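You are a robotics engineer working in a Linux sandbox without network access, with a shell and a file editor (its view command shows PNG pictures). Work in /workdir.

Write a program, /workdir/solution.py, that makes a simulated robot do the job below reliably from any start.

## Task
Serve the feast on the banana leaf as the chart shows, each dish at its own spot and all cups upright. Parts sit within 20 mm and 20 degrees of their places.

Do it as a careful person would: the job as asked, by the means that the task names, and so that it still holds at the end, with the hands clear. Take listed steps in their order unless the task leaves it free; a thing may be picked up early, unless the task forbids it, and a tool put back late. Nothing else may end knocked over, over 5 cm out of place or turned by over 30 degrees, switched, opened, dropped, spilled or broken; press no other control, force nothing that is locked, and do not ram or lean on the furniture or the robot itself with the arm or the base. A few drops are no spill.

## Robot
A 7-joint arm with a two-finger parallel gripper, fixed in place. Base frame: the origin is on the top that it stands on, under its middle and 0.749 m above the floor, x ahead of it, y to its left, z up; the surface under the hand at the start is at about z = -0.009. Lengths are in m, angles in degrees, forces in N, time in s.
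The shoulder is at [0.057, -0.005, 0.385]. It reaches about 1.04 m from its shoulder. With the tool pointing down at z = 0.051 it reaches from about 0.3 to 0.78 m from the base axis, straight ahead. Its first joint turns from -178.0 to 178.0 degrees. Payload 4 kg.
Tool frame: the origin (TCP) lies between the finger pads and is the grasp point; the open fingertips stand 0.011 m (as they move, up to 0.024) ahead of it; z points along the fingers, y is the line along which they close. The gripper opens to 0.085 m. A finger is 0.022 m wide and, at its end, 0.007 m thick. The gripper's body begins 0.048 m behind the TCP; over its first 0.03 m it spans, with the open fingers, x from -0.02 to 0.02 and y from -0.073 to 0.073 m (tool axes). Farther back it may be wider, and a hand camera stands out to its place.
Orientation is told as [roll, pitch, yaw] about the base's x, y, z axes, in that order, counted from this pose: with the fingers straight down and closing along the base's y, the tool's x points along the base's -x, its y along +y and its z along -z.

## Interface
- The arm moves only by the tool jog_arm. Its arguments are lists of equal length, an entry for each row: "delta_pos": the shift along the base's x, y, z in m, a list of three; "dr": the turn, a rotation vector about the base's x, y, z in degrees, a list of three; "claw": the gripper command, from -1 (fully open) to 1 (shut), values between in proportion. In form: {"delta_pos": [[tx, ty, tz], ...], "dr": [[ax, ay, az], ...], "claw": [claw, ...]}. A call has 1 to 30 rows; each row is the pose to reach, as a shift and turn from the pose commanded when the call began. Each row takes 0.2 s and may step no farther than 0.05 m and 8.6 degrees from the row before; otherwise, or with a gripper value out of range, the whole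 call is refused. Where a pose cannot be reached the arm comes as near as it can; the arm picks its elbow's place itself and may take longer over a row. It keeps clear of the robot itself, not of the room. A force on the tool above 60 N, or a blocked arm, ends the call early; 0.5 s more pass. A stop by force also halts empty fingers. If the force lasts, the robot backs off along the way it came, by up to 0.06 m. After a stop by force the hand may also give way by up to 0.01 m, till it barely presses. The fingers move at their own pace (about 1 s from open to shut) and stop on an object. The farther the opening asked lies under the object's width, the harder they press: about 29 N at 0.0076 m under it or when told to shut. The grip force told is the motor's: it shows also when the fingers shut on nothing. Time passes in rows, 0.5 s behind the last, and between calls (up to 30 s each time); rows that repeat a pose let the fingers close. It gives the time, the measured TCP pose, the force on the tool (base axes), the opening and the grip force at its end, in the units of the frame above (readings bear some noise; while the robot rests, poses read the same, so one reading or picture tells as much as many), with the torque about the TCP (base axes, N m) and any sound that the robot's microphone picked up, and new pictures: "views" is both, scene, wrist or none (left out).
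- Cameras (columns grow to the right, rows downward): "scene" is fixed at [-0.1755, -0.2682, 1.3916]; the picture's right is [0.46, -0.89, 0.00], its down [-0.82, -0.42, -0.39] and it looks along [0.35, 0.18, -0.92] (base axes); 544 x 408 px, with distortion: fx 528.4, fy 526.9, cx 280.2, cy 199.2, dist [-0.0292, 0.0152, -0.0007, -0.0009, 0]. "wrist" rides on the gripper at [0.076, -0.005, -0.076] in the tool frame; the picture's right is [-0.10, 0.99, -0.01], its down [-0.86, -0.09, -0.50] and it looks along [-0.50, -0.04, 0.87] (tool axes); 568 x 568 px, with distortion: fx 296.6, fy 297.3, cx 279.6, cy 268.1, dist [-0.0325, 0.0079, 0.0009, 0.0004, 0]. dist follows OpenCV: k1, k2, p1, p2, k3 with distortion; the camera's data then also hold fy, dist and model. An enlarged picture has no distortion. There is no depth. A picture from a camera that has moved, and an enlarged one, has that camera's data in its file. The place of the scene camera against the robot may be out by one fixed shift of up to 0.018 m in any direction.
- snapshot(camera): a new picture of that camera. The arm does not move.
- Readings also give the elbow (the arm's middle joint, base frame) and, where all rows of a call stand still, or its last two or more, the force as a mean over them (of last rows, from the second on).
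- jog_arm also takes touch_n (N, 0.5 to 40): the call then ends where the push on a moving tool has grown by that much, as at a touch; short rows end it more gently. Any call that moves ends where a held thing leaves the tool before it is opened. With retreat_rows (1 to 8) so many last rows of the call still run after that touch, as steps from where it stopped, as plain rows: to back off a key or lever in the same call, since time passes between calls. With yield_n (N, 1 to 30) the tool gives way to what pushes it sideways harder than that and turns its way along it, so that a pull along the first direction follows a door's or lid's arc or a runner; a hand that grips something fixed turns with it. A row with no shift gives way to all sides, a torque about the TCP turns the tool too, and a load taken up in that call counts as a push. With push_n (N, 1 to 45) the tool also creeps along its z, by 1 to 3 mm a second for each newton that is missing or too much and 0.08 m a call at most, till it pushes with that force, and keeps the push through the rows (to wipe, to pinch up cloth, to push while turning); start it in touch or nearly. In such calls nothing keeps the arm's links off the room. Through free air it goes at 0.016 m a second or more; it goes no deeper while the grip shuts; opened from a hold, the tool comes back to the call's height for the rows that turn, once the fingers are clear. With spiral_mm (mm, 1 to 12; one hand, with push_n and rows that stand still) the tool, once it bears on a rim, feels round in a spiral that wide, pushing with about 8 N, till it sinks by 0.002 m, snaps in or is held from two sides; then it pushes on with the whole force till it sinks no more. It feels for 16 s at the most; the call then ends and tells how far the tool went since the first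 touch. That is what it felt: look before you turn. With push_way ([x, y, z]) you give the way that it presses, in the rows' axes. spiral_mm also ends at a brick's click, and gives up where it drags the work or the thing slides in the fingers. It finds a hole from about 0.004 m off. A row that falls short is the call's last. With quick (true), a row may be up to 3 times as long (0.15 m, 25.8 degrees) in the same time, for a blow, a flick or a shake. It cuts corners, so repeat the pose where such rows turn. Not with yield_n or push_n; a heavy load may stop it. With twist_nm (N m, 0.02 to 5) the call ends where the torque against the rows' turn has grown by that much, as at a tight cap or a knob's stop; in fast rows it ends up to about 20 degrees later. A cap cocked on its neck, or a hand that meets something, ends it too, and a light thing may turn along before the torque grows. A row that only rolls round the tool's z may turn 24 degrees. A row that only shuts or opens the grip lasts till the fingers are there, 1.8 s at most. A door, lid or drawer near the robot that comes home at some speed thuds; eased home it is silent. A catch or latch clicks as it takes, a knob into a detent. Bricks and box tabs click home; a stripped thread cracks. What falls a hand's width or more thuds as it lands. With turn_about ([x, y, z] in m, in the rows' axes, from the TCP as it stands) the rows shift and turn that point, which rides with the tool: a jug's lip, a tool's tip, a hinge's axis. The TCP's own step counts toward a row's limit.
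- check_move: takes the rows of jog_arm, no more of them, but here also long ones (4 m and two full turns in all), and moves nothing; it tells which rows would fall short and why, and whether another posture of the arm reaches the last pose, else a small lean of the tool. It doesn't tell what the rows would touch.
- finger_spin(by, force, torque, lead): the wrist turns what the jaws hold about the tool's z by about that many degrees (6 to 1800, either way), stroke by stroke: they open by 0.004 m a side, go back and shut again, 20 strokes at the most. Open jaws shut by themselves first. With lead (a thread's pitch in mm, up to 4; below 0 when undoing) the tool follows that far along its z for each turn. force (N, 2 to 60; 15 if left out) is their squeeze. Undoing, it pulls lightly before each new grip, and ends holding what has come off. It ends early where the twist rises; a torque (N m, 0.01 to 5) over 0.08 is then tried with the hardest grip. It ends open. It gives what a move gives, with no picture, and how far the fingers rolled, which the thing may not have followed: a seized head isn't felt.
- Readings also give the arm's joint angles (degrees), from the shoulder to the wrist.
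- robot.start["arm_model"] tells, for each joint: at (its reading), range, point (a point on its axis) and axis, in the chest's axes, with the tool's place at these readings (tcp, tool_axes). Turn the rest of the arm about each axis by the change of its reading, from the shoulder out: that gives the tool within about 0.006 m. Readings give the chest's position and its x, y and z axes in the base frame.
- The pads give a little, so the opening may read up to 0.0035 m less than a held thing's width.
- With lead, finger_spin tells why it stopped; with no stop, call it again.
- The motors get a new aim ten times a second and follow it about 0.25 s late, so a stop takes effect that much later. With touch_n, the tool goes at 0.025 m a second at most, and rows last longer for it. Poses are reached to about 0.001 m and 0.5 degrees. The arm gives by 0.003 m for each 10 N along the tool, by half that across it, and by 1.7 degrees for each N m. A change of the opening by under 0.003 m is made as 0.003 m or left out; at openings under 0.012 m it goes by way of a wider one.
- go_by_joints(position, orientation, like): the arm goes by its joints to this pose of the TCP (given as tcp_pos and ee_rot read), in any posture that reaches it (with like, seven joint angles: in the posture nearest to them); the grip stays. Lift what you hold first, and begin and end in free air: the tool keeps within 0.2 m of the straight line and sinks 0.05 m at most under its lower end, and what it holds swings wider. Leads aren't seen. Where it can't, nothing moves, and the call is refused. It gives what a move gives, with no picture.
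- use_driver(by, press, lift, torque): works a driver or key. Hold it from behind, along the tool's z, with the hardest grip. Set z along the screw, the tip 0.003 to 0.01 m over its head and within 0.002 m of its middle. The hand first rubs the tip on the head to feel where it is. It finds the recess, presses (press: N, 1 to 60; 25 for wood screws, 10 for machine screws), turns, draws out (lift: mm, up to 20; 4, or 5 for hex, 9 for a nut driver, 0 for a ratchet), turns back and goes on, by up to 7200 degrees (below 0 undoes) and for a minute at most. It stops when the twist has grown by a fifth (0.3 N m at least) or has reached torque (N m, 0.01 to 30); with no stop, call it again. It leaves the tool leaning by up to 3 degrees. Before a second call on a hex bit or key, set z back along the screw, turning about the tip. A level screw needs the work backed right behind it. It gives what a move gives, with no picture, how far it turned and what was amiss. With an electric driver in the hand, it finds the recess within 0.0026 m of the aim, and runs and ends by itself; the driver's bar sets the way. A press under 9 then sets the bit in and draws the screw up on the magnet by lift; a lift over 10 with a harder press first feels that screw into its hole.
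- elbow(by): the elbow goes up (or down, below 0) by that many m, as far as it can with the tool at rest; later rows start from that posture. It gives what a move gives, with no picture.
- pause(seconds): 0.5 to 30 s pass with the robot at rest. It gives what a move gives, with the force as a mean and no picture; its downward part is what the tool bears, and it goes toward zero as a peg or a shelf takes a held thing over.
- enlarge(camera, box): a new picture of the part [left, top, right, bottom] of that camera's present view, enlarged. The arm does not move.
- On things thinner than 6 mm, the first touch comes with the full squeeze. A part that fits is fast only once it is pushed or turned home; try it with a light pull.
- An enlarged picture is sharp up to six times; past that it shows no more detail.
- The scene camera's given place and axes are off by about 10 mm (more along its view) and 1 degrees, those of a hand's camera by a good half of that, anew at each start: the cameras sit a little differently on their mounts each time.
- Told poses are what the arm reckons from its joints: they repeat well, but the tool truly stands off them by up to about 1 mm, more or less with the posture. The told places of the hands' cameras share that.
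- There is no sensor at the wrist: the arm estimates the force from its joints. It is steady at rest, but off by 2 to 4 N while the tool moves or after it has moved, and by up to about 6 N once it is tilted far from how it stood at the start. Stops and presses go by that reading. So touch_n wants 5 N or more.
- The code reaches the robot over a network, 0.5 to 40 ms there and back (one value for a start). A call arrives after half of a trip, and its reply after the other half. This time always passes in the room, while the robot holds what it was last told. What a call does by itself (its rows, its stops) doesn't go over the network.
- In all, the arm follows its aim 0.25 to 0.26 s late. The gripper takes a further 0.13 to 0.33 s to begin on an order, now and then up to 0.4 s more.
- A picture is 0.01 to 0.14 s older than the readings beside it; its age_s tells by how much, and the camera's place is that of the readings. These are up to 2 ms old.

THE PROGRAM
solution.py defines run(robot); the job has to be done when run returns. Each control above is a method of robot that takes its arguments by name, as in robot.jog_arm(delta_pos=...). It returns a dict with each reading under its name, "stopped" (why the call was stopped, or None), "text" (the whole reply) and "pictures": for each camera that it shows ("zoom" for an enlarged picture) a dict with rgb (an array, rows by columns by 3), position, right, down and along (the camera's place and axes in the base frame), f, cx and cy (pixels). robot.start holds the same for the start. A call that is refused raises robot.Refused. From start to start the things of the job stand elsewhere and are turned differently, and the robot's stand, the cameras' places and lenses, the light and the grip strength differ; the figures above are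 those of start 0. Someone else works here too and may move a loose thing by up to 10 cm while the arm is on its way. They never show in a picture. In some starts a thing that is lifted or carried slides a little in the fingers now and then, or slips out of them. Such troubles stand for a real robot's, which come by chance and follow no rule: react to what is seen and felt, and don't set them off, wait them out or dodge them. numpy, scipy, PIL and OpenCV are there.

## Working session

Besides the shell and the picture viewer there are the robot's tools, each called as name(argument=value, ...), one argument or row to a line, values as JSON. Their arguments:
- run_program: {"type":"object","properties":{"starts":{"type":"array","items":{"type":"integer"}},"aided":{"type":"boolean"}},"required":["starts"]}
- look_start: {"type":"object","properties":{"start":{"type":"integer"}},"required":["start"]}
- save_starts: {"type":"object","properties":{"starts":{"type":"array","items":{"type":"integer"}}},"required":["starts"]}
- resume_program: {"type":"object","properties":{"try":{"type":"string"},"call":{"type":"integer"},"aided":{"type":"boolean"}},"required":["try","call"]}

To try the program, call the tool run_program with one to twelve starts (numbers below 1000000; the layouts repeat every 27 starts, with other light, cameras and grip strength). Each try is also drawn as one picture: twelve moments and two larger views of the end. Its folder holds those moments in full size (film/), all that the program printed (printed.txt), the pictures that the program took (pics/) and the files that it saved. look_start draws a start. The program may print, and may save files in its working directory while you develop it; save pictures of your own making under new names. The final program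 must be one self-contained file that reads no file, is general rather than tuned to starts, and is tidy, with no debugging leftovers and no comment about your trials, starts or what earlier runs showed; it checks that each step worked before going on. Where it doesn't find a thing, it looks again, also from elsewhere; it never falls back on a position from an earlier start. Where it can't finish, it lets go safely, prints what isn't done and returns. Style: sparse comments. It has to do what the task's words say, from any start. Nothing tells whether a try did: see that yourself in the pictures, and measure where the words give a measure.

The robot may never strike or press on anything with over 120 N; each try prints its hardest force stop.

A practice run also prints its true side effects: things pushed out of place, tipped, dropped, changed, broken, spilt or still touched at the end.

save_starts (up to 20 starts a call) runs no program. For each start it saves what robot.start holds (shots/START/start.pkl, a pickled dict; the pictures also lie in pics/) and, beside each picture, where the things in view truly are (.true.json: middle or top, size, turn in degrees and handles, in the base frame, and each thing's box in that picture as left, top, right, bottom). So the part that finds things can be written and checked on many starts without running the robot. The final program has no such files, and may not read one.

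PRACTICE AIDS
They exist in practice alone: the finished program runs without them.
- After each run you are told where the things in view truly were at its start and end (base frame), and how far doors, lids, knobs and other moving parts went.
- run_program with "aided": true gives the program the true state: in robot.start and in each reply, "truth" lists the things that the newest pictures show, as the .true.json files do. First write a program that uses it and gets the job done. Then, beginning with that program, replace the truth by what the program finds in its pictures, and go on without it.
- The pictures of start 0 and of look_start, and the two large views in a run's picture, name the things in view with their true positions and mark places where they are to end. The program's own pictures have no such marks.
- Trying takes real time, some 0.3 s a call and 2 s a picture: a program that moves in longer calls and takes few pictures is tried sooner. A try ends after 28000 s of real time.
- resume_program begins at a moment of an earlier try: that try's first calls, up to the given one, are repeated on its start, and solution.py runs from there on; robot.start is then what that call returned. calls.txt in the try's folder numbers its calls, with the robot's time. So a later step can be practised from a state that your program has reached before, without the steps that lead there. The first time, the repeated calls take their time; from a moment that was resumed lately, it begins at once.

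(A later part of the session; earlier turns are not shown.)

run_program(
  starts=[858,859,860,861,862,863,871,872,873,875,882,884],
)

```text
start 858: the program ran to its end; ended at 851 s after 385 calls; force stops 0; side effects: none; picture: runs/060_start858/film.png
truly, at the start (base frame, m): thoran cup middle [0.33, 0.116, 0.028], turned -114.0 degrees; curd relish cup middle [0.493, -0.392, 0.026], turned -91.0 degrees; beetroot relish cup middle [0.448, 0.154, 0.026], turned -93.0 degrees; avial cup middle [0.544, -0.311, 0.026], turned 128.0 degrees; fried bean cup middle [0.403, 0.213, 0.026], turned 116.0 degrees; pumpkin curry cup middle [0.326, 0.234, 0.026], turned 124.0 degrees; ginger pickle cup middle [0.337, 0.306, 0.023], turned 61.0 degrees; mango pickle cup middle [0.406, -0.408, 0.023], turned -51.0 degrees; lime pickle cup middle [0.176, 0.278, 0.023], turned 148.0 degrees; jaggery payasam tumbler middle [0.226, 0.255, 0.039], turned 13.0 degrees; milk payasam tumbler middle [0.153, -0.46, 0.027], turned -140.0 degrees; red rice mound middle [0.419, 0.017, 0.031], turned -118.0 degrees; red rice mound middle [0.333, -0.44, 0.029], turned 72.0 degrees; small pappadam middle [0.191, -0.241, 0.02], turned 144.0 degrees; rice fritter middle [0.256, -0.346, 0.025], turned 163.0 degrees; jaggery banana chunk middle [0.468, 0.241, 0.02], turned -114.0 degrees
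truly, at the end (base frame, m): thoran cup middle [0.458, -0.184, 0.028], turned -165.0 degrees; curd relish cup middle [0.456, -0.053, 0.028], turned -63.0 degrees; beetroot relish cup middle [0.456, -0.118, 0.028], turned -152.0 degrees; avial cup middle [0.457, -0.251, 0.028], turned 80.0 degrees; fried bean cup middle [0.39, -0.186, 0.028], turned 29.0 degrees; pumpkin curry cup middle [0.392, -0.251, 0.028], turned 49.0 degrees; ginger pickle cup middle [0.434, 0.064, 0.025], turned 31.0 degrees; mango pickle cup middle [0.453, 0.008, 0.025], turned -5.0 degrees; lime pickle cup middle [0.397, 0.008, 0.025], turned 13.0 degrees; jaggery payasam tumbler middle [0.282, -0.255, 0.041], turned -88.0 degrees; milk payasam tumbler middle [0.281, -0.188, 0.041], turned -110.0 degrees; red rice mound middle [0.305, -0.042, 0.031], turned -125.0 degrees; red rice mound middle [0.304, -0.113, 0.031], turned 100.0 degrees; small pappadam middle [0.285, 0.028, 0.022], turned -143.0 degrees; rice fritter middle [0.385, -0.086, 0.027], turned -152.0 degrees; jaggery banana chunk middle [0.391, 0.105, 0.022], turned -88.0 degrees
The feast is served.

start 859: the program ran to its end; ended at 980 s after 436 calls; force stops 0; side effects: none; picture: runs/060_start859/film.png
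truly, at the start (base frame, m): thoran cup middle [0.43, 0.04, 0.024], turned 48.0 degrees; curd relish cup middle [0.55, 0.014, 0.024], turned -27.0 degrees; beetroot relish cup middle [0.274, -0.358, 0.027], turned 139.0 degrees; avial cup middle [0.067, -0.43, 0.024], turned -110.0 degrees; fried bean cup middle [0.387, 0.094, 0.024], turned -68.0 degrees; pumpkin curry cup middle [-0.024, -0.32, 0.024], turned -141.0 degrees; ginger pickle cup middle [0.529, 0.132, 0.021], turned -114.0 degrees; mango pickle cup middle [0.457, 0.206, 0.021], turned 173.0 degrees; lime pickle cup middle [0.085, -0.491, 0.021], turned 127.0 degrees; jaggery payasam tumbler middle [-0.012, -0.458, 0.038], turned -138.0 degrees; milk payasam tumbler middle [0.494, 0.088, 0.038], turned 14.0 degrees; red rice mound middle [0.671, 0.041, 0.028], turned 151.0 degrees; red rice mound middle [0.422, -0.181, 0.03], turned 175.0 degrees; small pappadam middle [0.15, -0.236, 0.021], turned -96.0 degrees; rice fritter middle [0.087, -0.344, 0.023], turned -93.0 degrees; jaggery banana chunk middle [0.405, 0.256, 0.007], turned 83.0 degrees
truly, at the end (base frame, m): thoran cup middle [0.301, -0.347, 0.026], turned -37.0 degrees; curd relish cup middle [0.39, -0.244, 0.027], turned -126.0 degrees; beetroot relish cup middle [0.344, -0.295, 0.026], turned 159.0 degrees; avial cup middle [0.256, -0.399, 0.026], turned -98.0 degrees; fried bean cup middle [0.248, -0.302, 0.026], turned -161.0 degrees; pumpkin curry cup middle [0.204, -0.355, 0.026], turned -99.0 degrees; ginger pickle cup middle [0.452, -0.138, 0.023], turned -150.0 degrees; mango pickle cup middle [0.428, -0.196, 0.023], turned 99.0 degrees; lime pickle cup middle [0.385, -0.158, 0.023], turned -163.0 degrees; jaggery payasam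 tumbler middle [0.119, -0.28, 0.04], turned -123.0 degrees; milk payasam tumbler middle [0.162, -0.23, 0.04], turned -51.0 degrees; red rice mound middle [0.279, -0.133, 0.03], turned 171.0 degrees; red rice mound middle [0.232, -0.188, 0.03], turned 146.0 degrees; small pappadam middle [0.311, -0.065, 0.021], turned -39.0 degrees; rice fritter middle [0.311, -0.221, 0.025], turned -44.0 degrees; jaggery banana chunk middle [0.446, -0.08, 0.02], turned 49.0 degrees
The beans slipped out on the way; looking for it again.
The beans slipped out on the way; looking for it again.
The beans slipped out on the way; looking for it again.
The feast is served.

start 860: the program ran to its end; ended at 848 s after 381 calls; force stops 0; side effects: none; picture: runs/060_start860/film.png
truly, at the start (base frame, m): thoran cup middle [0.28, 0.276, 0.022], turned 70.0 degrees; curd relish cup middle [0.303, 0.184, 0.022], turned 170.0 degrees; beetroot relish cup middle [0.525, -0.313, 0.022], turned -87.0 degrees; avial cup middle [0.355, 0.274, 0.022], turned -160.0 degrees; fried bean cup middle [0.403, 0.213, 0.022], turned 68.0 degrees; pumpkin curry cup middle [0.3, -0.394, 0.022], turned 17.0 degrees; ginger pickle cup middle [0.413, -0.409, 0.019], turned -30.0 degrees; mango pickle cup middle [0.272, -0.286, 0.021], turned -110.0 degrees; lime pickle cup middle [0.166, 0.309, 0.019], turned 139.0 degrees; jaggery payasam tumbler middle [0.344, -0.463, 0.035], turned 57.0 degrees; milk payasam tumbler middle [0.428, 0.346, 0.035], turned 19.0 degrees; red rice mound middle [0.389, 0.09, 0.027], turned 16.0 degrees; red rice mound middle [0.179, -0.318, 0.025], turned 169.0 degrees; small pappadam middle [0.164, -0.233, 0.016], turned 66.0 degrees; rice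 fritter middle [0.201, 0.226, 0.021], turned -156.0 degrees; jaggery banana chunk middle [0.344, 0.35, 0.016], turned -2.0 degrees
truly, at the end (base frame, m): thoran cup middle [0.437, -0.167, 0.024], turned -20.0 degrees; curd relish cup middle [0.432, -0.034, 0.024], turned -176.0 degrees; beetroot relish cup middle [0.434, -0.1, 0.024], turned -86.0 degrees; avial cup middle [0.441, -0.235, 0.024], turned 157.0 degrees; fried bean cup middle [0.368, -0.171, 0.024], turned 13.0 degrees; pumpkin curry cup middle [0.37, -0.24, 0.024], turned 45.0 degrees; ginger pickle cup middle [0.404, 0.089, 0.021], turned 39.0 degrees; mango pickle cup middle [0.425, 0.033, 0.021], turned -18.0 degrees; lime pickle cup middle [0.368, 0.029, 0.021], turned 66.0 degrees; jaggery payasam tumbler middle [0.255, -0.245, 0.037], turned 62.0 degrees; milk payasam tumbler middle [0.253, -0.177, 0.037], turned -74.0 degrees; red rice mound middle [0.271, -0.025, 0.027], turned -37.0 degrees; red rice mound middle [0.275, -0.098, 0.027], turned -150.0 degrees; small pappadam middle [0.252, 0.048, 0.018], turned 145.0 degrees; rice fritter middle [0.358, -0.068, 0.023], turned 133.0 degrees; jaggery banana chunk middle [0.358, 0.128, 0.018], turned 3.0 degrees
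The feast is served.

start 861: the program ran to its end; ended at 1122 s after 475 calls; force stops 0; side effects: none; picture: runs/060_start861/film.png
truly, at the start (base frame, m): thoran cup middle [0.446, 0.41, 0.017], turned 151.0 degrees; curd relish cup middle [0.266, -0.231, 0.017], turned 147.0 degrees; beetroot relish cup middle [0.437, 0.514, 0.017], turned -172.0 degrees; avial cup middle [0.302, 0.361, 0.017], turned -35.0 degrees; fried bean cup middle [0.52, -0.125, 0.017], turned 32.0 degrees; pumpkin curry cup middle [0.208, -0.144, 0.017], turned 19.0 degrees; ginger pickle cup middle [0.183, 0.44, 0.014], turned 35.0 degrees; mango pickle cup middle [0.312, -0.095, 0.016], turned -41.0 degrees; lime pickle cup middle [0.459, -0.203, 0.014], turned -134.0 degrees; jaggery payasam tumbler middle [0.053, 0.5, 0.013], turned 95.0 degrees; milk payasam tumbler middle [0.442, -0.317, 0.03], turned 139.0 degrees; red rice mound middle [0.355, 0.164, 0.022], turned -26.0 degrees; red rice mound middle [0.412, 0.583, 0.015], turned 82.0 degrees; small pappadam middle [0.378, -0.359, 0.0], turned -119.0 degrees; rice fritter middle [0.368, 0.48, 0.016], turned 118.0 degrees; jaggery banana chunk middle [0.34, 0.306, 0.013], turned -174.0 degrees
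truly, at the end (base frame, m): thoran cup middle [0.462, 0.014, 0.019], turned 22.0 degrees; curd relish cup middle [0.445, 0.144, 0.019], turned -133.0 degrees; beetroot relish cup middle [0.449, 0.082, 0.019], turned -167.0 degrees; avial cup middle [0.465, -0.047, 0.019], turned -127.0 degrees; fried bean cup middle [0.39, 0.01, 0.019], turned 95.0 degrees; pumpkin curry cup middle [0.404, -0.057, 0.019], turned -162.0 degrees; ginger pickle cup middle [0.415, 0.255, 0.016], turned 0.0 degrees; mango pickle cup middle [0.442, 0.203, 0.016], turned 6.0 degrees; lime pickle cup middle [0.384, 0.197, 0.016], turned -70.0 degrees; jaggery payasam tumbler middle [0.299, -0.068, 0.032], turned -18.0 degrees; milk payasam tumbler middle [0.29, -0.005, 0.032], turned 178.0 degrees; red rice mound middle [0.299, 0.14, 0.022], turned -30.0 degrees; red rice mound middle [0.306, 0.071, 0.022], turned 103.0 degrees; small pappadam middle [0.274, 0.207, 0.014], turned -102.0 degrees; rice fritter middle [0.382, 0.104, 0.018], turned 79.0 degrees; jaggery banana chunk middle [0.369, 0.289, 0.013], turned -175.0 degrees
The curd slipped out on the way; looking for it again.
The feast is served.

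start 862: the program ran to its end; ended at 959 s after 425 calls; force stops 0; side effects: none; picture: runs/060_start862/film.png
truly, at the start (base frame, m): thoran cup middle [0.202, -0.361, 0.023], turned 132.0 degrees; curd relish cup middle [0.276, 0.214, 0.023], turned 142.0 degrees; beetroot relish cup middle [0.447, 0.336, 0.023], turned -57.0 degrees; avial cup middle [0.498, -0.275, 0.023], turned -107.0 degrees; fried bean cup middle [0.167, 0.232, 0.023], turned -87.0 degrees; pumpkin curry cup middle [0.387, 0.235, 0.023], turned -107.0 degrees; ginger pickle cup middle [0.305, -0.357, 0.02], turned -93.0 degrees; mango pickle cup middle [0.361, 0.3, 0.02], turned 10.0 degrees; lime pickle cup middle [0.487, -0.417, 0.02], turned 75.0 degrees; jaggery payasam tumbler middle [0.39, 0.102, 0.038], turned -64.0 degrees; milk payasam tumbler middle [0.446, -0.456, 0.036], turned 105.0 degrees; red rice mound middle [0.242, 0.324, 0.026], turned 58.0 degrees; red rice mound middle [0.324, -0.454, 0.026], turned 91.0 degrees; small pappadam middle [0.298, -0.122, 0.019], turned 72.0 degrees; rice fritter middle [0.169, 0.326, 0.022], turned -102.0 degrees; jaggery banana chunk middle [0.077, 0.283, 0.006], turned -169.0 degrees
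truly, at the end (base frame, m): thoran cup middle [0.443, -0.129, 0.025], turned -174.0 degrees; curd relish cup middle [0.428, 0.005, 0.025], turned 103.0 degrees; beetroot relish cup middle [0.435, -0.061, 0.025], turned -110.0 degrees; avial cup middle [0.451, -0.197, 0.025], turned -102.0 degrees; fried bean cup middle [0.375, -0.136, 0.025], turned -156.0 degrees; pumpkin curry cup middle [0.382, -0.203, 0.025], turned -177.0 degrees; ginger pickle cup middle [0.396, 0.122, 0.022], turned -10.0 degrees; mango pickle cup middle [0.422, 0.069, 0.022], turned -29.0 degrees; lime pickle cup middle [0.365, 0.063, 0.022], turned 67.0 degrees; jaggery payasam tumbler middle [0.271, -0.214, 0.038], turned -124.0 degrees; milk payasam tumbler middle [0.264, -0.147, 0.038], turned 121.0 degrees; red rice mound middle [0.274, 0.001, 0.028], turned -1.0 degrees; red rice mound middle [0.281, -0.068, 0.028], turned 133.0 degrees; small pappadam middle [0.246, 0.072, 0.019], turned 122.0 degrees; rice fritter middle [0.36, -0.036, 0.024], turned -144.0 degrees; jaggery banana chunk middle [0.35, 0.159, 0.019], turned -83.0 degrees
The feast is served.

start 863: the program ran to its end; ended at 874 s after 385 calls; force stops 0; side effects: none; picture: runs/060_start863/film.png
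truly, at the start (base frame, m): thoran cup middle [0.315, 0.194, 0.025], turned -130.0 degrees; curd relish cup middle [0.438, 0.08, 0.027], turned 88.0 degrees; beetroot relish cup middle [0.329, 0.29, 0.025], turned -13.0 degrees; fried bean cup middle [0.479, -0.342, 0.025], turned -138.0 degrees; pumpkin curry cup middle [0.226, -0.402, 0.025], turned 34.0 degrees; ginger pickle cup middle [0.226, 0.25, 0.022], turned 21.0 degrees; mango pickle cup middle [0.207, -0.272, 0.024], turned 32.0 degrees; lime pickle cup middle [0.3, -0.444, 0.022], turned 65.0 degrees; jaggery payasam tumbler middle [0.477, 0.299, 0.038], turned -174.0 degrees; milk payasam tumbler middle [0.395, -0.455, 0.038], turned -7.0 degrees; red rice mound middle [0.398, 0.268, 0.029], turned 139.0 degrees; red rice mound middle [0.322, 0.082, 0.031], turned 159.0 degrees; rice fritter middle [0.469, 0.223, 0.024], turned -127.0 degrees; jaggery banana chunk middle [0.165, 0.285, 0.019], turned 59.0 degrees; jaggery banana chunk middle [0.251, -0.502, 0.019], turned -40.0 degrees; small banana middle [0.303, -0.359, 0.023], turned 66.0 degrees
truly, at the end (base frame, m): thoran cup middle [0.405, -0.204, 0.027], turned 172.0 degrees; curd relish cup middle [0.414, -0.068, 0.027], turned 35.0 degrees; beetroot relish cup middle [0.41, -0.136, 0.027], turned -107.0 degrees; avial cup middle [0.396, -0.274, 0.027], turned -121.0 degrees; fried bean cup middle [0.336, -0.199, 0.027], turned 176.0 degrees; pumpkin curry cup middle [0.33, -0.268, 0.027], turned 71.0 degrees; ginger pickle cup middle [0.404, 0.054, 0.024], turned -20.0 degrees; mango pickle cup middle [0.42, -0.006, 0.024], turned 87.0 degrees; lime pickle cup middle [0.361, -0.001, 0.024], turned 120.0 degrees; jaggery payasam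 tumbler middle [0.216, -0.258, 0.04], turned 87.0 degrees; milk payasam tumbler middle [0.221, -0.189, 0.04], turned 4.0 degrees; red rice mound middle [0.254, -0.115, 0.031], turned 63.0 degrees; red rice mound middle [0.26, -0.043, 0.031], turned 123.0 degrees; small pappadam middle [0.247, 0.032, 0.021], turned 29.0 degrees; rice fritter middle [0.339, -0.095, 0.026], turned -178.0 degrees; jaggery banana chunk middle [0.364, 0.099, 0.021], turned -5.0 degrees
The feast is served.

start 871: the program ran to its end; ended at 859 s after 385 calls; force stops 0; side effects: none; picture: runs/060_start871/film.png
truly, at the start (base frame, m): thoran cup middle [0.179, -0.213, 0.02], turned -36.0 degrees; curd relish cup middle [0.712, 0.078, 0.02], turned 48.0 degrees; beetroot relish cup middle [0.232, -0.06, 0.022], turned 59.0 degrees; avial cup middle [0.169, -0.122, 0.02], turned 55.0 degrees; fried bean cup middle [0.642, 0.145, 0.02], turned 38.0 degrees; pumpkin curry cup middle [0.781, 0.135, 0.02], turned 63.0 degrees; ginger pickle cup middle [0.642, 0.336, 0.017], turned -44.0 degrees; mango pickle cup middle [0.31, -0.099, 0.019], turned -154.0 degrees; lime pickle cup middle [0.728, 0.262, 0.017], turned -156.0 degrees; jaggery payasam tumbler middle [0.858, 0.163, 0.034], turned -165.0 degrees; milk payasam tumbler middle [0.293, -0.418, 0.034], turned 51.0 degrees; red rice mound middle [0.655, 0.0, 0.026], turned -163.0 degrees; red rice mound middle [0.71, 0.182, 0.023], turned 134.0 degrees; small pappadam middle [0.351, -0.268, 0.016], turned 19.0 degrees; rice fritter middle [0.228, -0.282, 0.019], turned 20.0 degrees; jaggery banana chunk middle [0.59, 0.12, 0.015], turned 145.0 degrees
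truly, at the end (base frame, m): thoran cup middle [0.437, -0.202, 0.022], turned -145.0 degrees; curd relish cup middle [0.547, -0.113, 0.022], turned 74.0 degrees; beetroot relish cup middle [0.492, -0.156, 0.022], turned 161.0 degrees; avial cup middle [0.384, -0.244, 0.022], turned -83.0 degrees; fried bean cup middle [0.391, -0.145, 0.022], turned 2.0 degrees; pumpkin curry cup middle [0.337, -0.189, 0.022], turned -92.0 degrees; ginger pickle cup middle [0.632, -0.016, 0.019], turned -83.0 degrees; mango pickle cup middle [0.6, -0.07, 0.019], turned -117.0 degrees; lime pickle cup middle [0.56, -0.023, 0.019], turned -165.0 degrees; jaggery payasam tumbler middle [0.264, -0.096, 0.036], turned -144.0 degrees; milk payasam tumbler middle [0.319, -0.054, 0.036], turned 105.0 degrees; red rice mound middle [0.456, 0.025, 0.026], turned -161.0 degrees; red rice mound middle [0.399, -0.023, 0.026], turned 109.0 degrees; small pappadam middle [0.504, 0.085, 0.016], turned 96.0 degrees; rice fritter middle [0.472, -0.074, 0.021], turned 71.0 degrees; jaggery banana chunk middle [0.638, 0.044, 0.015], turned 40.0 degrees
The feast is served.

start 872: the program ran to its end; ended at 1154 s after 471 calls; force stops 0; side effects: none; picture: runs/060_start872/film.png
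truly, at the start (base frame, m): thoran cup middle [0.275, 0.494, 0.022], turned -46.0 degrees; curd relish cup middle [0.263, -0.13, 0.02], turned 94.0 degrees; beetroot relish cup middle [0.198, -0.064, 0.02], turned -112.0 degrees; avial cup middle [0.53, -0.035, 0.02], turned 20.0 degrees; fried bean cup middle [0.327, 0.554, 0.02], turned 154.0 degrees; pumpkin curry cup middle [0.402, 0.657, 0.02], turned 40.0 degrees; ginger pickle cup middle [0.232, 0.692, 0.017], turned 80.0 degrees; mango pickle cup middle [0.485, -0.084, 0.017], turned -98.0 degrees; lime pickle cup middle [0.187, 0.644, 0.017], turned 140.0 degrees; jaggery payasam tumbler middle [0.448, 0.608, 0.033], turned 144.0 degrees; milk payasam tumbler middle [0.29, 0.116, 0.035], turned -87.0 degrees; red rice mound middle [0.334, 0.315, 0.026], turned -176.0 degrees; red rice mound middle [0.327, 0.411, 0.026], turned -1.0 degrees; small pappadam middle [0.155, 0.131, 0.014], turned 78.0 degrees; rice fritter middle [0.327, -0.031, 0.019], turned 18.0 degrees; jaggery banana chunk middle [0.117, 0.696, 0.014], turned 88.0 degrees
truly, at the end (base frame, m): thoran cup middle [0.433, 0.182, 0.022], turned -81.0 degrees; curd relish cup middle [0.421, 0.317, 0.022], turned -128.0 degrees; beetroot relish cup middle [0.427, 0.25, 0.022], turned 30.0 degrees; avial cup middle [0.44, 0.113, 0.022], turned 89.0 degrees; fried bean cup middle [0.364, 0.175, 0.022], turned 116.0 degrees; pumpkin curry cup middle [0.371, 0.107, 0.022], turned -1.0 degrees; ginger pickle cup middle [0.387, 0.44, 0.019], turned 29.0 degrees; mango pickle cup middle [0.415, 0.383, 0.019], turned -44.0 degrees; lime pickle cup middle [0.354, 0.378, 0.019], turned 111.0 degrees; jaggery payasam tumbler middle [0.257,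 0.097, 0.035], turned 161.0 degrees; milk payasam tumbler middle [0.25, 0.165, 0.035], turned -84.0 degrees; red rice mound middle [0.269, 0.245, 0.026], turned -169.0 degrees; red rice mound middle [0.262, 0.317, 0.026], turned 5.0 degrees; small pappadam middle [0.235, 0.389, 0.016], turned -179.0 degrees; rice fritter middle [0.349, 0.277, 0.021], turned 52.0 degrees; jaggery banana chunk middle [0.34, 0.476, 0.016], turned 95.0 degrees
The milk payasam slipped out at the lift; looking for it again.
The jaggery payasam slipped out at the lift; looking for it again.
The feast is served.

start 873: the program ran to its end; ended at 997 s after 413 calls; force stops 0; side effects: none; picture: runs/060_start873/film.png
truly, at the start (base frame, m): thoran cup middle [0.346, 0.29, 0.025], turned -148.0 degrees; curd relish cup middle [0.214, 0.187, 0.025], turned 72.0 degrees; beetroot relish cup middle [0.566, -0.332, 0.025], turned -94.0 degrees; avial cup middle [0.294, 0.202, 0.025], turned -25.0 degrees; fried bean cup middle [0.255, -0.23, 0.027], turned -25.0 degrees; pumpkin curry cup middle [0.408, 0.2, 0.025], turned -147.0 degrees; ginger pickle cup middle [0.309, -0.311, 0.022], turned 121.0 degrees; mango pickle cup middle [0.456, -0.357, 0.022], turned -117.0 degrees; lime pickle cup middle [0.134, 0.338, 0.022], turned -53.0 degrees; jaggery payasam tumbler middle [0.307, 0.129, 0.041], turned 66.0 degrees; red rice mound middle [0.274, 0.267, 0.029], turned -122.0 degrees; small pappadam middle [0.22, -0.516, 0.012], turned -6.0 degrees; rice fritter middle [0.404, 0.069, 0.026], turned -31.0 degrees; jaggery banana chunk middle [0.202, 0.298, 0.019], turned 162.0 degrees; jaggery banana chunk middle [0.53, -0.45, 0.019], turned -34.0 degrees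; small banana middle [0.444, -0.249, 0.025], turned -154.0 degrees
truly, at the end (base frame, m): thoran cup middle [0.447, -0.157, 0.027], turned 143.0 degrees; curd relish cup middle [0.436, -0.02, 0.027], turned -85.0 degrees; beetroot relish cup middle [0.441, -0.09, 0.027], turned -74.0 degrees; avial cup middle [0.452, -0.226, 0.027], turned -85.0 degrees; fried bean cup middle [0.377, -0.162, 0.027], turned -6.0 degrees; pumpkin curry cup middle [0.383, -0.232, 0.027], turned 150.0 degrees; ginger pickle cup middle [0.403, 0.1, 0.024], turned 178.0 degrees; mango pickle cup middle [0.43, 0.043, 0.024], turned -87.0 degrees; lime pickle cup middle [0.371, 0.039, 0.024], turned -130.0 degrees; jaggery payasam tumbler middle [0.27, -0.241, 0.041], turned -8.0 degrees; milk payasam tumbler middle [0.262, -0.172, 0.041], turned -5.0 degrees; red rice mound middle [0.282, -0.092, 0.031], turned 109.0 degrees; red rice mound middle [0.276, -0.02, 0.031], turned -176.0 degrees; small pappadam middle [0.252, 0.052, 0.021], turned -14.0 degrees; rice fritter middle [0.363, -0.058, 0.026], turned -57.0 degrees; jaggery banana chunk middle [0.357, 0.138, 0.021], turned 95.0 degrees
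The feast is served.

start 875: the program ran to its end; ended at 830 s after 376 calls; force stops 0; side effects: none; picture: runs/060_start875/film.png
truly, at the start (base frame, m): thoran cup middle [0.337, 0.516, 0.019], turned 55.0 degrees; curd relish cup middle [0.422, 0.527, 0.018], turned -84.0 degrees; beetroot relish cup middle [0.503, 0.036, 0.017], turned 162.0 degrees; avial cup middle [0.443, 0.609, 0.017], turned -151.0 degrees; fried bean cup middle [0.283, 0.17, 0.019], turned -38.0 degrees; pumpkin curry cup middle [0.299, -0.052, 0.017], turned -53.0 degrees; ginger pickle cup middle [0.195, 0.705, 0.003], turned 110.0 degrees; mango pickle cup middle [0.291, 0.057, 0.014], turned -168.0 degrees; lime pickle cup middle [0.463, -0.045, 0.014], turned 118.0 degrees; jaggery payasam tumbler middle [0.557, 0.621, 0.03], turned 158.0 degrees; milk payasam tumbler middle [0.474, -0.127, 0.03], turned 83.0 degrees; red rice mound middle [0.354, 0.32, 0.022], turned -178.0 degrees; red rice mound middle [0.322, 0.621, 0.02], turned -7.0 degrees; small pappadam middle [0.27, -0.137, 0.003], turned -3.0 degrees; rice fritter middle [0.498, 0.688, 0.016], turned 131.0 degrees; jaggery banana chunk middle [0.508, 0.517, 0.011], turned 106.0 degrees
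truly, at the end (base frame, m): thoran cup middle [0.459, 0.187, 0.019], turned 64.0 degrees; curd relish cup middle [0.472, 0.322, 0.019], turned -99.0 degrees; beetroot relish cup middle [0.464, 0.255, 0.019], turned -157.0 degrees; avial cup middle [0.453, 0.121, 0.019], turned 169.0 degrees; fried bean cup middle [0.39, 0.194, 0.019], turned -59.0 degrees; pumpkin curry cup middle [0.384, 0.125, 0.019], turned 26.0 degrees; ginger pickle cup middle [0.459, 0.446, 0.016], turned 81.0 degrees; mango pickle cup middle [0.475, 0.386, 0.016], turned -85.0 degrees; lime pickle cup middle [0.418, 0.39, 0.016], turned 174.0 degrees; jaggery payasam tumbler middle [0.272, 0.135, 0.032], turned -13.0 degrees; milk payasam tumbler middle [0.279, 0.203, 0.032], turned 143.0 degrees; red rice mound middle [0.31, 0.278, 0.022], turned -179.0 degrees; red rice mound middle [0.317, 0.35, 0.022], turned -25.0 degrees; small pappadam middle [0.304, 0.421, 0.013], turned 42.0 degrees; rice fritter middle [0.394, 0.295, 0.018], turned 94.0 degrees; jaggery banana chunk middle [0.422, 0.489, 0.013], turned 86.0 degrees
The feast is served.

start 882: the program ran to its end; ended at 834 s after 378 calls; force stops 0; side effects: none; picture: runs/060_start882/film.png
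truly, at the start (base frame, m): thoran cup middle [0.319, 0.664, 0.023], turned 141.0 degrees; curd relish cup middle [0.179, 0.071, 0.023], turned -29.0 degrees; beetroot relish cup middle [0.475, 0.515, 0.023], turned -44.0 degrees; avial cup middle [0.37, 0.519, 0.023], turned -94.0 degrees; fried bean cup middle [0.299, 0.537, 0.023], turned 165.0 degrees; pumpkin curry cup middle [0.245, -0.12, 0.023], turned 8.0 degrees; ginger pickle cup middle [0.169, 0.607, 0.02], turned -177.0 degrees; mango pickle cup middle [0.257, -0.001, 0.02], turned -168.0 degrees; lime pickle cup middle [0.384, -0.061, 0.02], turned -133.0 degrees; jaggery payasam tumbler middle [0.432, 0.413, 0.037], turned 80.0 degrees; milk payasam tumbler middle [0.333, -0.173, 0.035], turned -108.0 degrees; red rice mound middle [0.432, 0.596, 0.026], turned -8.0 degrees; red rice mound middle [0.506, -0.06, 0.026], turned 116.0 degrees; small pappadam middle [0.276, 0.136, 0.019], turned -80.0 degrees; rice fritter middle [0.363, 0.383, 0.024], turned 23.0 degrees; jaggery banana chunk middle [0.151, 0.55, 0.017], turned -108.0 degrees
truly, at the end (base frame, m): thoran cup middle [0.422, 0.15, 0.025], turned 102.0 degrees; curd relish cup middle [0.429, 0.273, 0.025], turned -166.0 degrees; beetroot relish cup middle [0.426, 0.21, 0.025], turned -62.0 degrees; avial cup middle [0.419, 0.089, 0.025], turned -138.0 degrees; fried bean cup middle [0.359, 0.152, 0.025], turned 131.0 degrees; pumpkin curry cup middle [0.358, 0.09, 0.025], turned -163.0 degrees; ginger pickle cup middle [0.415, 0.386, 0.022], turned 115.0 degrees; mango pickle cup middle [0.433, 0.331, 0.022], turned -23.0 degrees; lime pickle cup middle [0.377, 0.334, 0.022], turned -91.0 degrees; jaggery payasam tumbler middle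 [0.252, 0.095, 0.037], turned -32.0 degrees; milk payasam tumbler middle [0.257, 0.156, 0.037], turned -44.0 degrees; red rice mound middle [0.286, 0.293, 0.028], turned -10.0 degrees; red rice mound middle [0.283, 0.225, 0.028], turned 173.0 degrees; small pappadam middle [0.272, 0.36, 0.019], turned -54.0 degrees; rice fritter middle [0.359, 0.246, 0.024], turned 6.0 degrees; jaggery banana chunk middle [0.377, 0.423, 0.019], turned 177.0 degrees
The feast is served.

start 884: the program ran to its end; ended at 911 s after 412 calls; force stops 0; side effects: none; picture: runs/060_start884/film.png
truly, at the start (base frame, m): thoran cup middle [0.224, 0.432, 0.024], turned 170.0 degrees; curd relish cup middle [0.115, 0.418, 0.024], turned 0.0 degrees; beetroot relish cup middle [0.638, 0.14, 0.024], turned 58.0 degrees; avial cup middle [0.569, -0.126, 0.024], turned -108.0 degrees; fried bean cup middle [0.393, -0.067, 0.024], turned 97.0 degrees; pumpkin curry cup middle [0.1, 0.327, 0.024], turned -119.0 degrees; ginger pickle cup middle [0.678, 0.024, 0.021], turned 67.0 degrees; mango pickle cup middle [0.128, 0.528, 0.021], turned -11.0 degrees; lime pickle cup middle [0.501, -0.06, 0.021], turned 48.0 degrees; jaggery payasam tumbler middle [0.164, 0.293, 0.038], turned -79.0 degrees; milk payasam tumbler middle [0.627, -0.179, 0.024], turned 148.0 degrees; red rice mound middle [0.349, 0.226, 0.029], turned 58.0 degrees; small pappadam middle [0.485, -0.214, 0.018], turned -16.0 degrees; rice fritter middle [0.034, 0.254, 0.023], turned -68.0 degrees; jaggery banana chunk middle [0.456, -0.023, 0.018], turned -88.0 degrees; small banana middle [0.514, 0.057, 0.022], turned -117.0 degrees
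truly, at the end (base frame, m): thoran cup middle [0.455, 0.177, 0.025], turned 168.0 degrees; curd relish cup middle [0.361, 0.259, 0.025], turned -32.0 degrees; beetroot relish cup middle [0.408, 0.218, 0.025], turned 76.0 degrees; avial cup middle [0.503, 0.136, 0.025], turned -83.0 degrees; fried bean cup middle [0.415, 0.13, 0.025], turned 85.0 degrees; pumpkin curry cup middle [0.461, 0.089, 0.025], turned -176.0 degrees; ginger pickle cup middle [0.267, 0.317, 0.023], turned 127.0 degrees; mango pickle cup middle [0.319, 0.297, 0.023], turned -47.0 degrees; lime pickle cup middle [0.284, 0.256, 0.023], turned 107.0 degrees; jaggery payasam tumbler middle [0.394, 0.011, 0.038], turned -149.0 degrees; milk payasam tumbler middle [0.348, 0.051, 0.038], turned 172.0 degrees; red rice mound middle [0.259, 0.16, 0.029], turned 92.0 degrees; red rice mound middle [0.309, 0.115, 0.029], turned 52.0 degrees; small pappadam middle [0.199, 0.19, 0.02], turned 51.0 degrees; rice fritter middle [0.341, 0.187, 0.025], turned -110.0 degrees; jaggery banana chunk middle [0.213, 0.312, 0.02], turned -131.0 degrees
The curd slipped out on the way; looking for it again.
The mango slipped out on the way; looking for it again.
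The feast is served.
```

```bash
cd /workdir; cat tmp/meas.py; head -2 tmp/m52.txt; cat tmp/ends3.py
```

```text
import sys,glob,pickle,numpy as np
names='thoran curd beet avial beans pumpkin ginger mango lime jaggery milk rice rice pappadam fritter chunk'.split()
pats=[]
for f in sorted(glob.glob('runs/0[34]*/end.pkl')):
    D=pickle.load(open(f,'rb'))['dishes']
    if len(D)!=18: continue
    z=np.array([g[0,3]+1j*g[1,3] for _,g,_,_ in D]);w=np.array([g[0,0]+1j*g[1,0] for _,g,_,_ in D])
    u=z[6]-z[3];z=(z-z[:11].mean())/u;w=w/u*abs(u)
    for a in (11,15):
        if z[a].real<z[a+1].real: z[[a,a+1]]=z[[a+1,a]];w[[a,a+1]]=w[[a+1,a]]
    pats.append(np.r_[z,w[15]**4])
pats=np.array(pats);P=np.median(pats.real,0)+1j*np.median(pats.imag,0);print(len(pats),'chart readings')
for l in open(sys.argv[1]):
    v=np.array(l.split(),float);q=v[1:33:2]+1j*v[2:33:2]
    A=np.c_[P[:18],np.ones(18)];c=np.linalg.lstsq(A[:11],q[:11],rcond=None)[0];G=A@c
    e=abs(G[:16]-q);e[11:13]=abs(G[11:13,None]-q[11:13]).min(0);e[15]=abs(G[15:17]-q[15]).min()
    yaw=(v[33]-np.degrees(np.angle(c[0])+np.angle(P[18])/4)+45)%90-45
    print(int(v[0]),'worst %.1f mm %s; chunk %.0f deg'%(e.max(),names[e.argmax()],yaw))
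834 460 16 445 143 452 80 468 -48 396 9 404 -57 413 254 439 202 384 196 295 -63 290 -4 298 138 305 71 272 205 381 103 369 289 -174
835 443 -129 430 7 437 -61 451 -196 375 -136 382 -204 396 123 423 69 364 63 269 -215 263 -148 273 2 279 -68 246 73 359 -34 350 160 -84
import sys,glob,json,numpy as np,cv2
from PIL import Image,ImageDraw
rows=[np.array(l.split(),float) for l in open(sys.argv[2])];pre=sys.argv[3]
W=Image.new('RGB',(3*560,380*((len(rows)+2)//3)))
for i,v in enumerate(rows):
    q=(v[1:33:2]+1j*v[2:33:2])/1000;u=q[3]-q[1];u/=abs(u);m=q[14]-0.035j*u-0.005*u
    x,y=np.meshgrid(np.arange(-280,280)/1000,-np.arange(-190,190)/1000);p=m+(x+1j*y)*u
    P=np.stack([p.real,p.imag,0*x+0.018],-1);tot=0;ws=1e-30
    for f in sorted(glob.glob('runs/%s_start%d/pics/*_wrist.png'%(pre,v[0])))[-7:-2]:
        c=json.load(open(f[:-3]+'json'));im=np.array(Image.open(f).convert('RGB'))
        L=(P-c['position'])@np.c_[c['right'],c['down'],c['along']];a=L[...,:2]/L[...,2:];r2=(a*a).sum(-1,keepdims=True)
        px=(a*(1+c['dist'][0]*r2+c['dist'][1]*r2*r2)*c['f']+(c['cx'],c['cy'])).astype(np.float32)
        ok=(px.min(-1)>2)&(px[...,0]<im.shape[1]-2)&(a[...,1]<0.3)
        w=(ok/np.linalg.norm(L,axis=-1)**40)[...,None];tot=tot+w*cv2.remap(im,px,None,cv2.INTER_LINEAR);ws=ws+w
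    im=Image.fromarray((tot/ws).astype(np.uint8));ImageDraw.Draw(im).text((5,5),str(int(v[0])),fill=(255,0,0));W.paste(im,(560*(i%3),380*(i//3)))
W.save(sys.argv[1])
```

```bash
cd /workdir && cat > tmp/m60.txt <<'E'
858 458 -184 456 -53 456 -118 457 -251 390 -186 392 -251 434 64 453 8 397 8 282 -255 281 -188 305 -42 304 -113 285 28 385 -86 391 105 -88
859 301 -347 390 -244 344 -295 256 -399 248 -302 204 -355 452 -138 428 -196 385 -158 119 -280 162 -230 279 -133 232 -188 311 -65 311 -221 446 -80 49
860 437 -167 432 -34 434 -100 441 -235 368 -171 370 -240 404 89 425 33 368 29 255 -245 253 -177 271 -25 275 -98 252 48 358 -68 358 128 3
861 462 14 445 144 449 82 465 -47 390 10 404 -57 415 255 442 203 384 197 299 -68 290 -5 299 140 306 71 274 207 382 104 369 289 -175
862 443 -129 428 5 435 -61 451 -197 375 -136 382 -203 396 122 422 69 365 63 271 -214 264 -147 274 1 281 -68 246 72 360 -36 350 159 -83
863 405 -204 414 -68 410 -136 396 -274 336 -199 330 -268 404 54 420 -6 361 -1 216 -258 221 -189 254 -115 260 -43 247 32 339 -95 364 99 -5
871 437 -202 547 -113 492 -156 384 -244 391 -145 337 -189 632 -16 600 -70 560 -23 264 -96 319 -54 456 25 399 -23 504 85 472 -74 638 44 40
872 433 182 421 317 427 250 440 113 364 175 371 107 387 440 415 383 354 378 257 97 250 165 269 245 262 317 235 389 349 277 340 476 95
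873 447 -157 436 -20 441 -90 452 -226 377 -162 383 -232 403 100 430 43 371 39 270 -241 262 -172 282 -92 276 -20 252 52 363 -58 357 138 95
875 459 187 472 322 464 255 453 121 390 194 384 125 459 446 475 386 418 390 272 135 279 203 310 278 317 350 304 421 394 295 422 489 86
882 422 150 429 273 426 210 419 89 359 152 358 90 415 386 433 331 377 334 252 95 257 156 286 293 283 225 272 360 359 246 377 423 177
884 455 177 361 259 408 218 503 136 415 130 461 89 267 317 319 297 284 256 394 11 348 51 259 160 309 115 199 190 341 187 213 312 -131
E
python3 tmp/meas.py tmp/m60.txt && python3 tmp/ends3.py tmp/e3.png tmp/m60.txt 060
```

```text
43 chart readings
858 worst 2.0 mm fritter; chunk 1 deg
859 worst 1.9 mm mango; chunk -1 deg
860 worst 2.8 mm curd; chunk 0 deg
861 worst 4.8 mm beans; chunk -1 deg
862 worst 1.8 mm fritter; chunk 1 deg
863 worst 2.8 mm avial; chunk -0 deg
871 worst 2.2 mm rice; chunk 1 deg
872 worst 1.8 mm curd; chunk -0 deg
873 worst 2.0 mm fritter; chunk 0 deg
875 worst 2.0 mm pappadam; chunk 1 deg
882 worst 2.2 mm avial; chunk -0 deg
884 worst 1.6 mm curd; chunk -0 deg
```

View /workdir/tmp/e3.png

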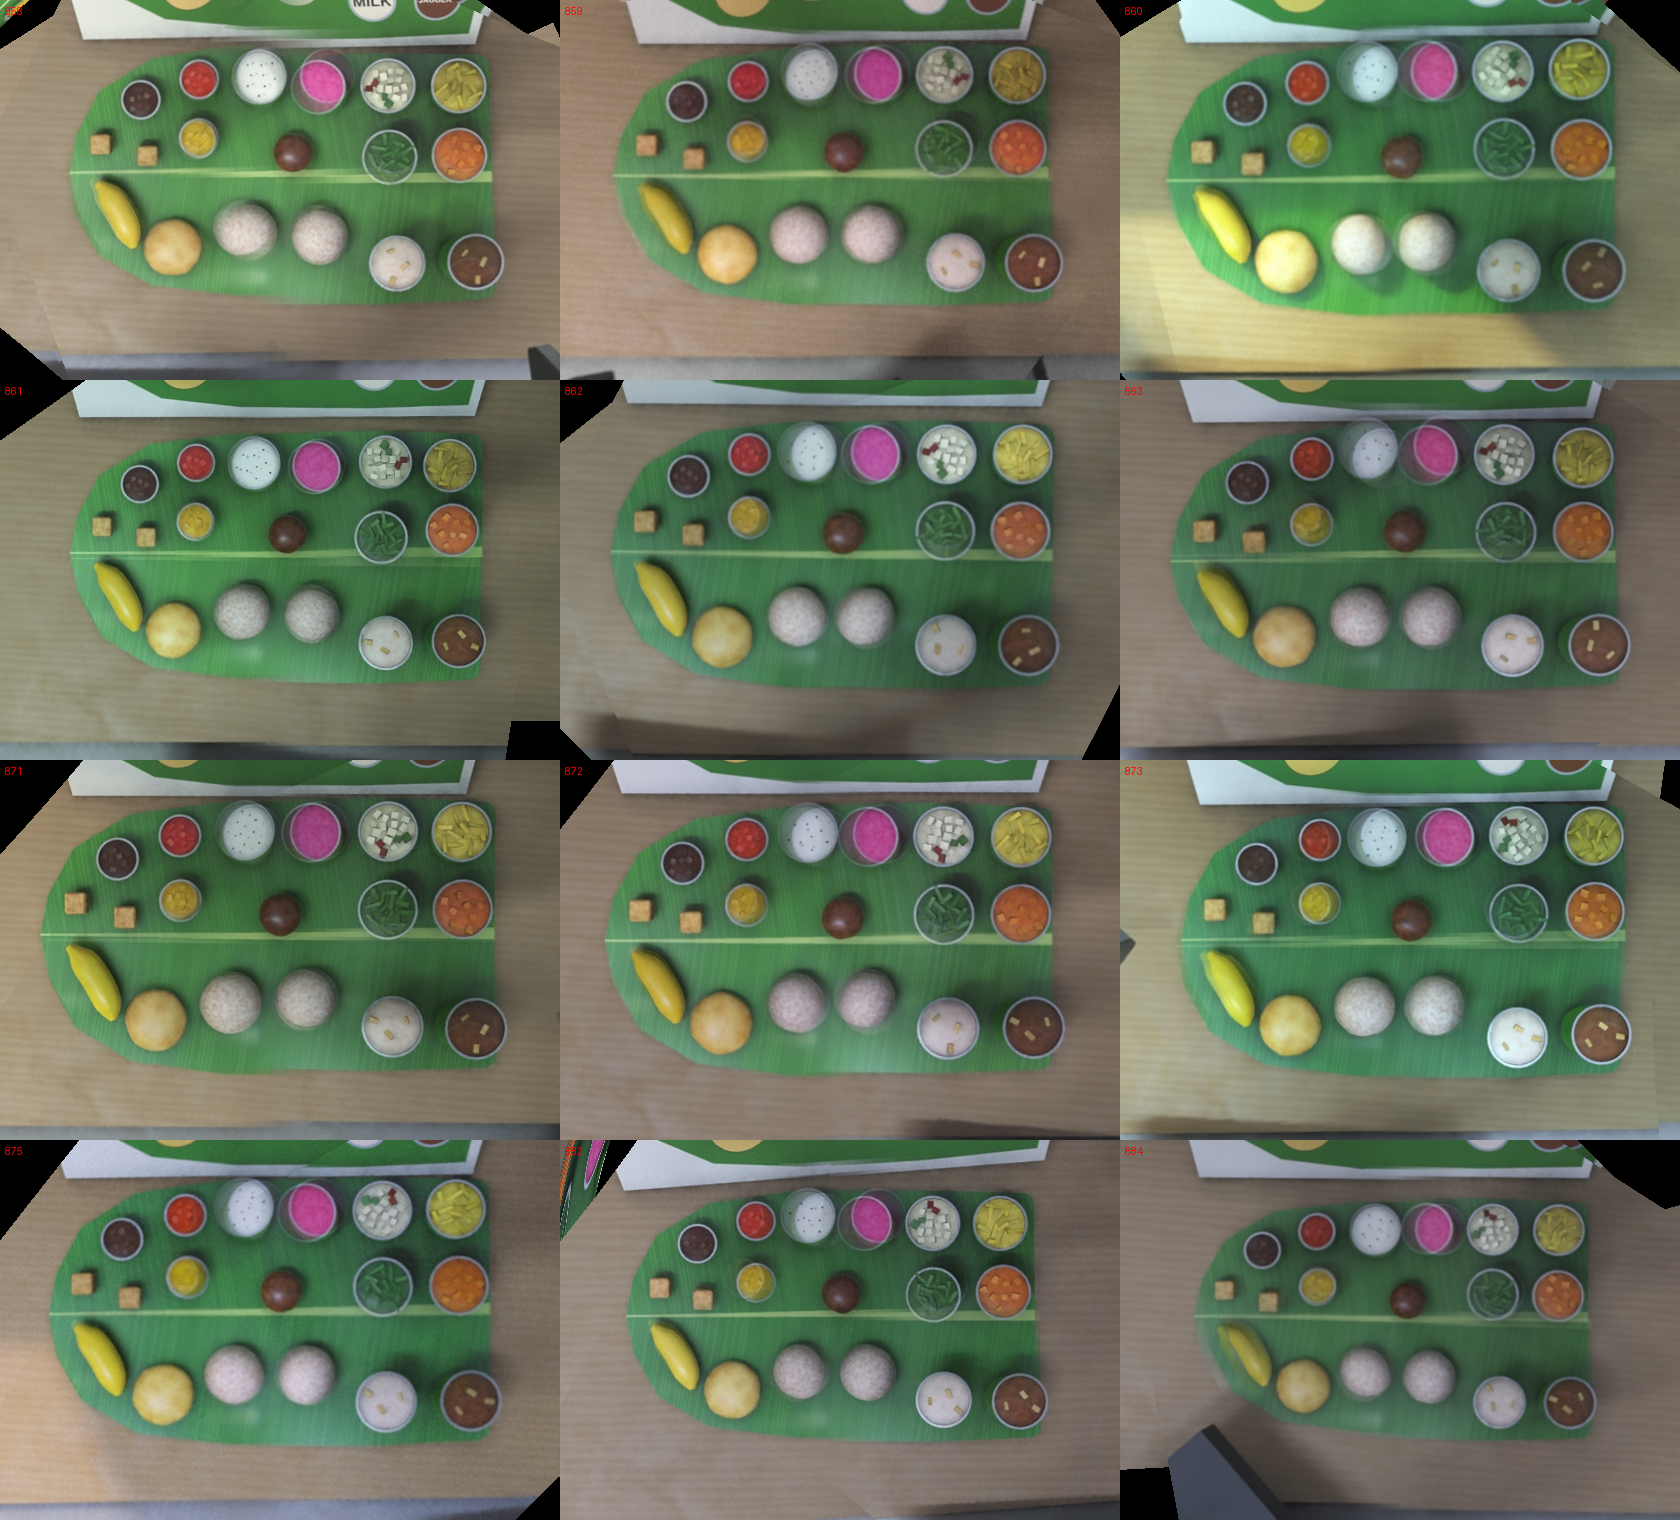

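```bash
cd /workdir; cmp solution.py tmp/final_060.py && echo same
```

```text
same
```

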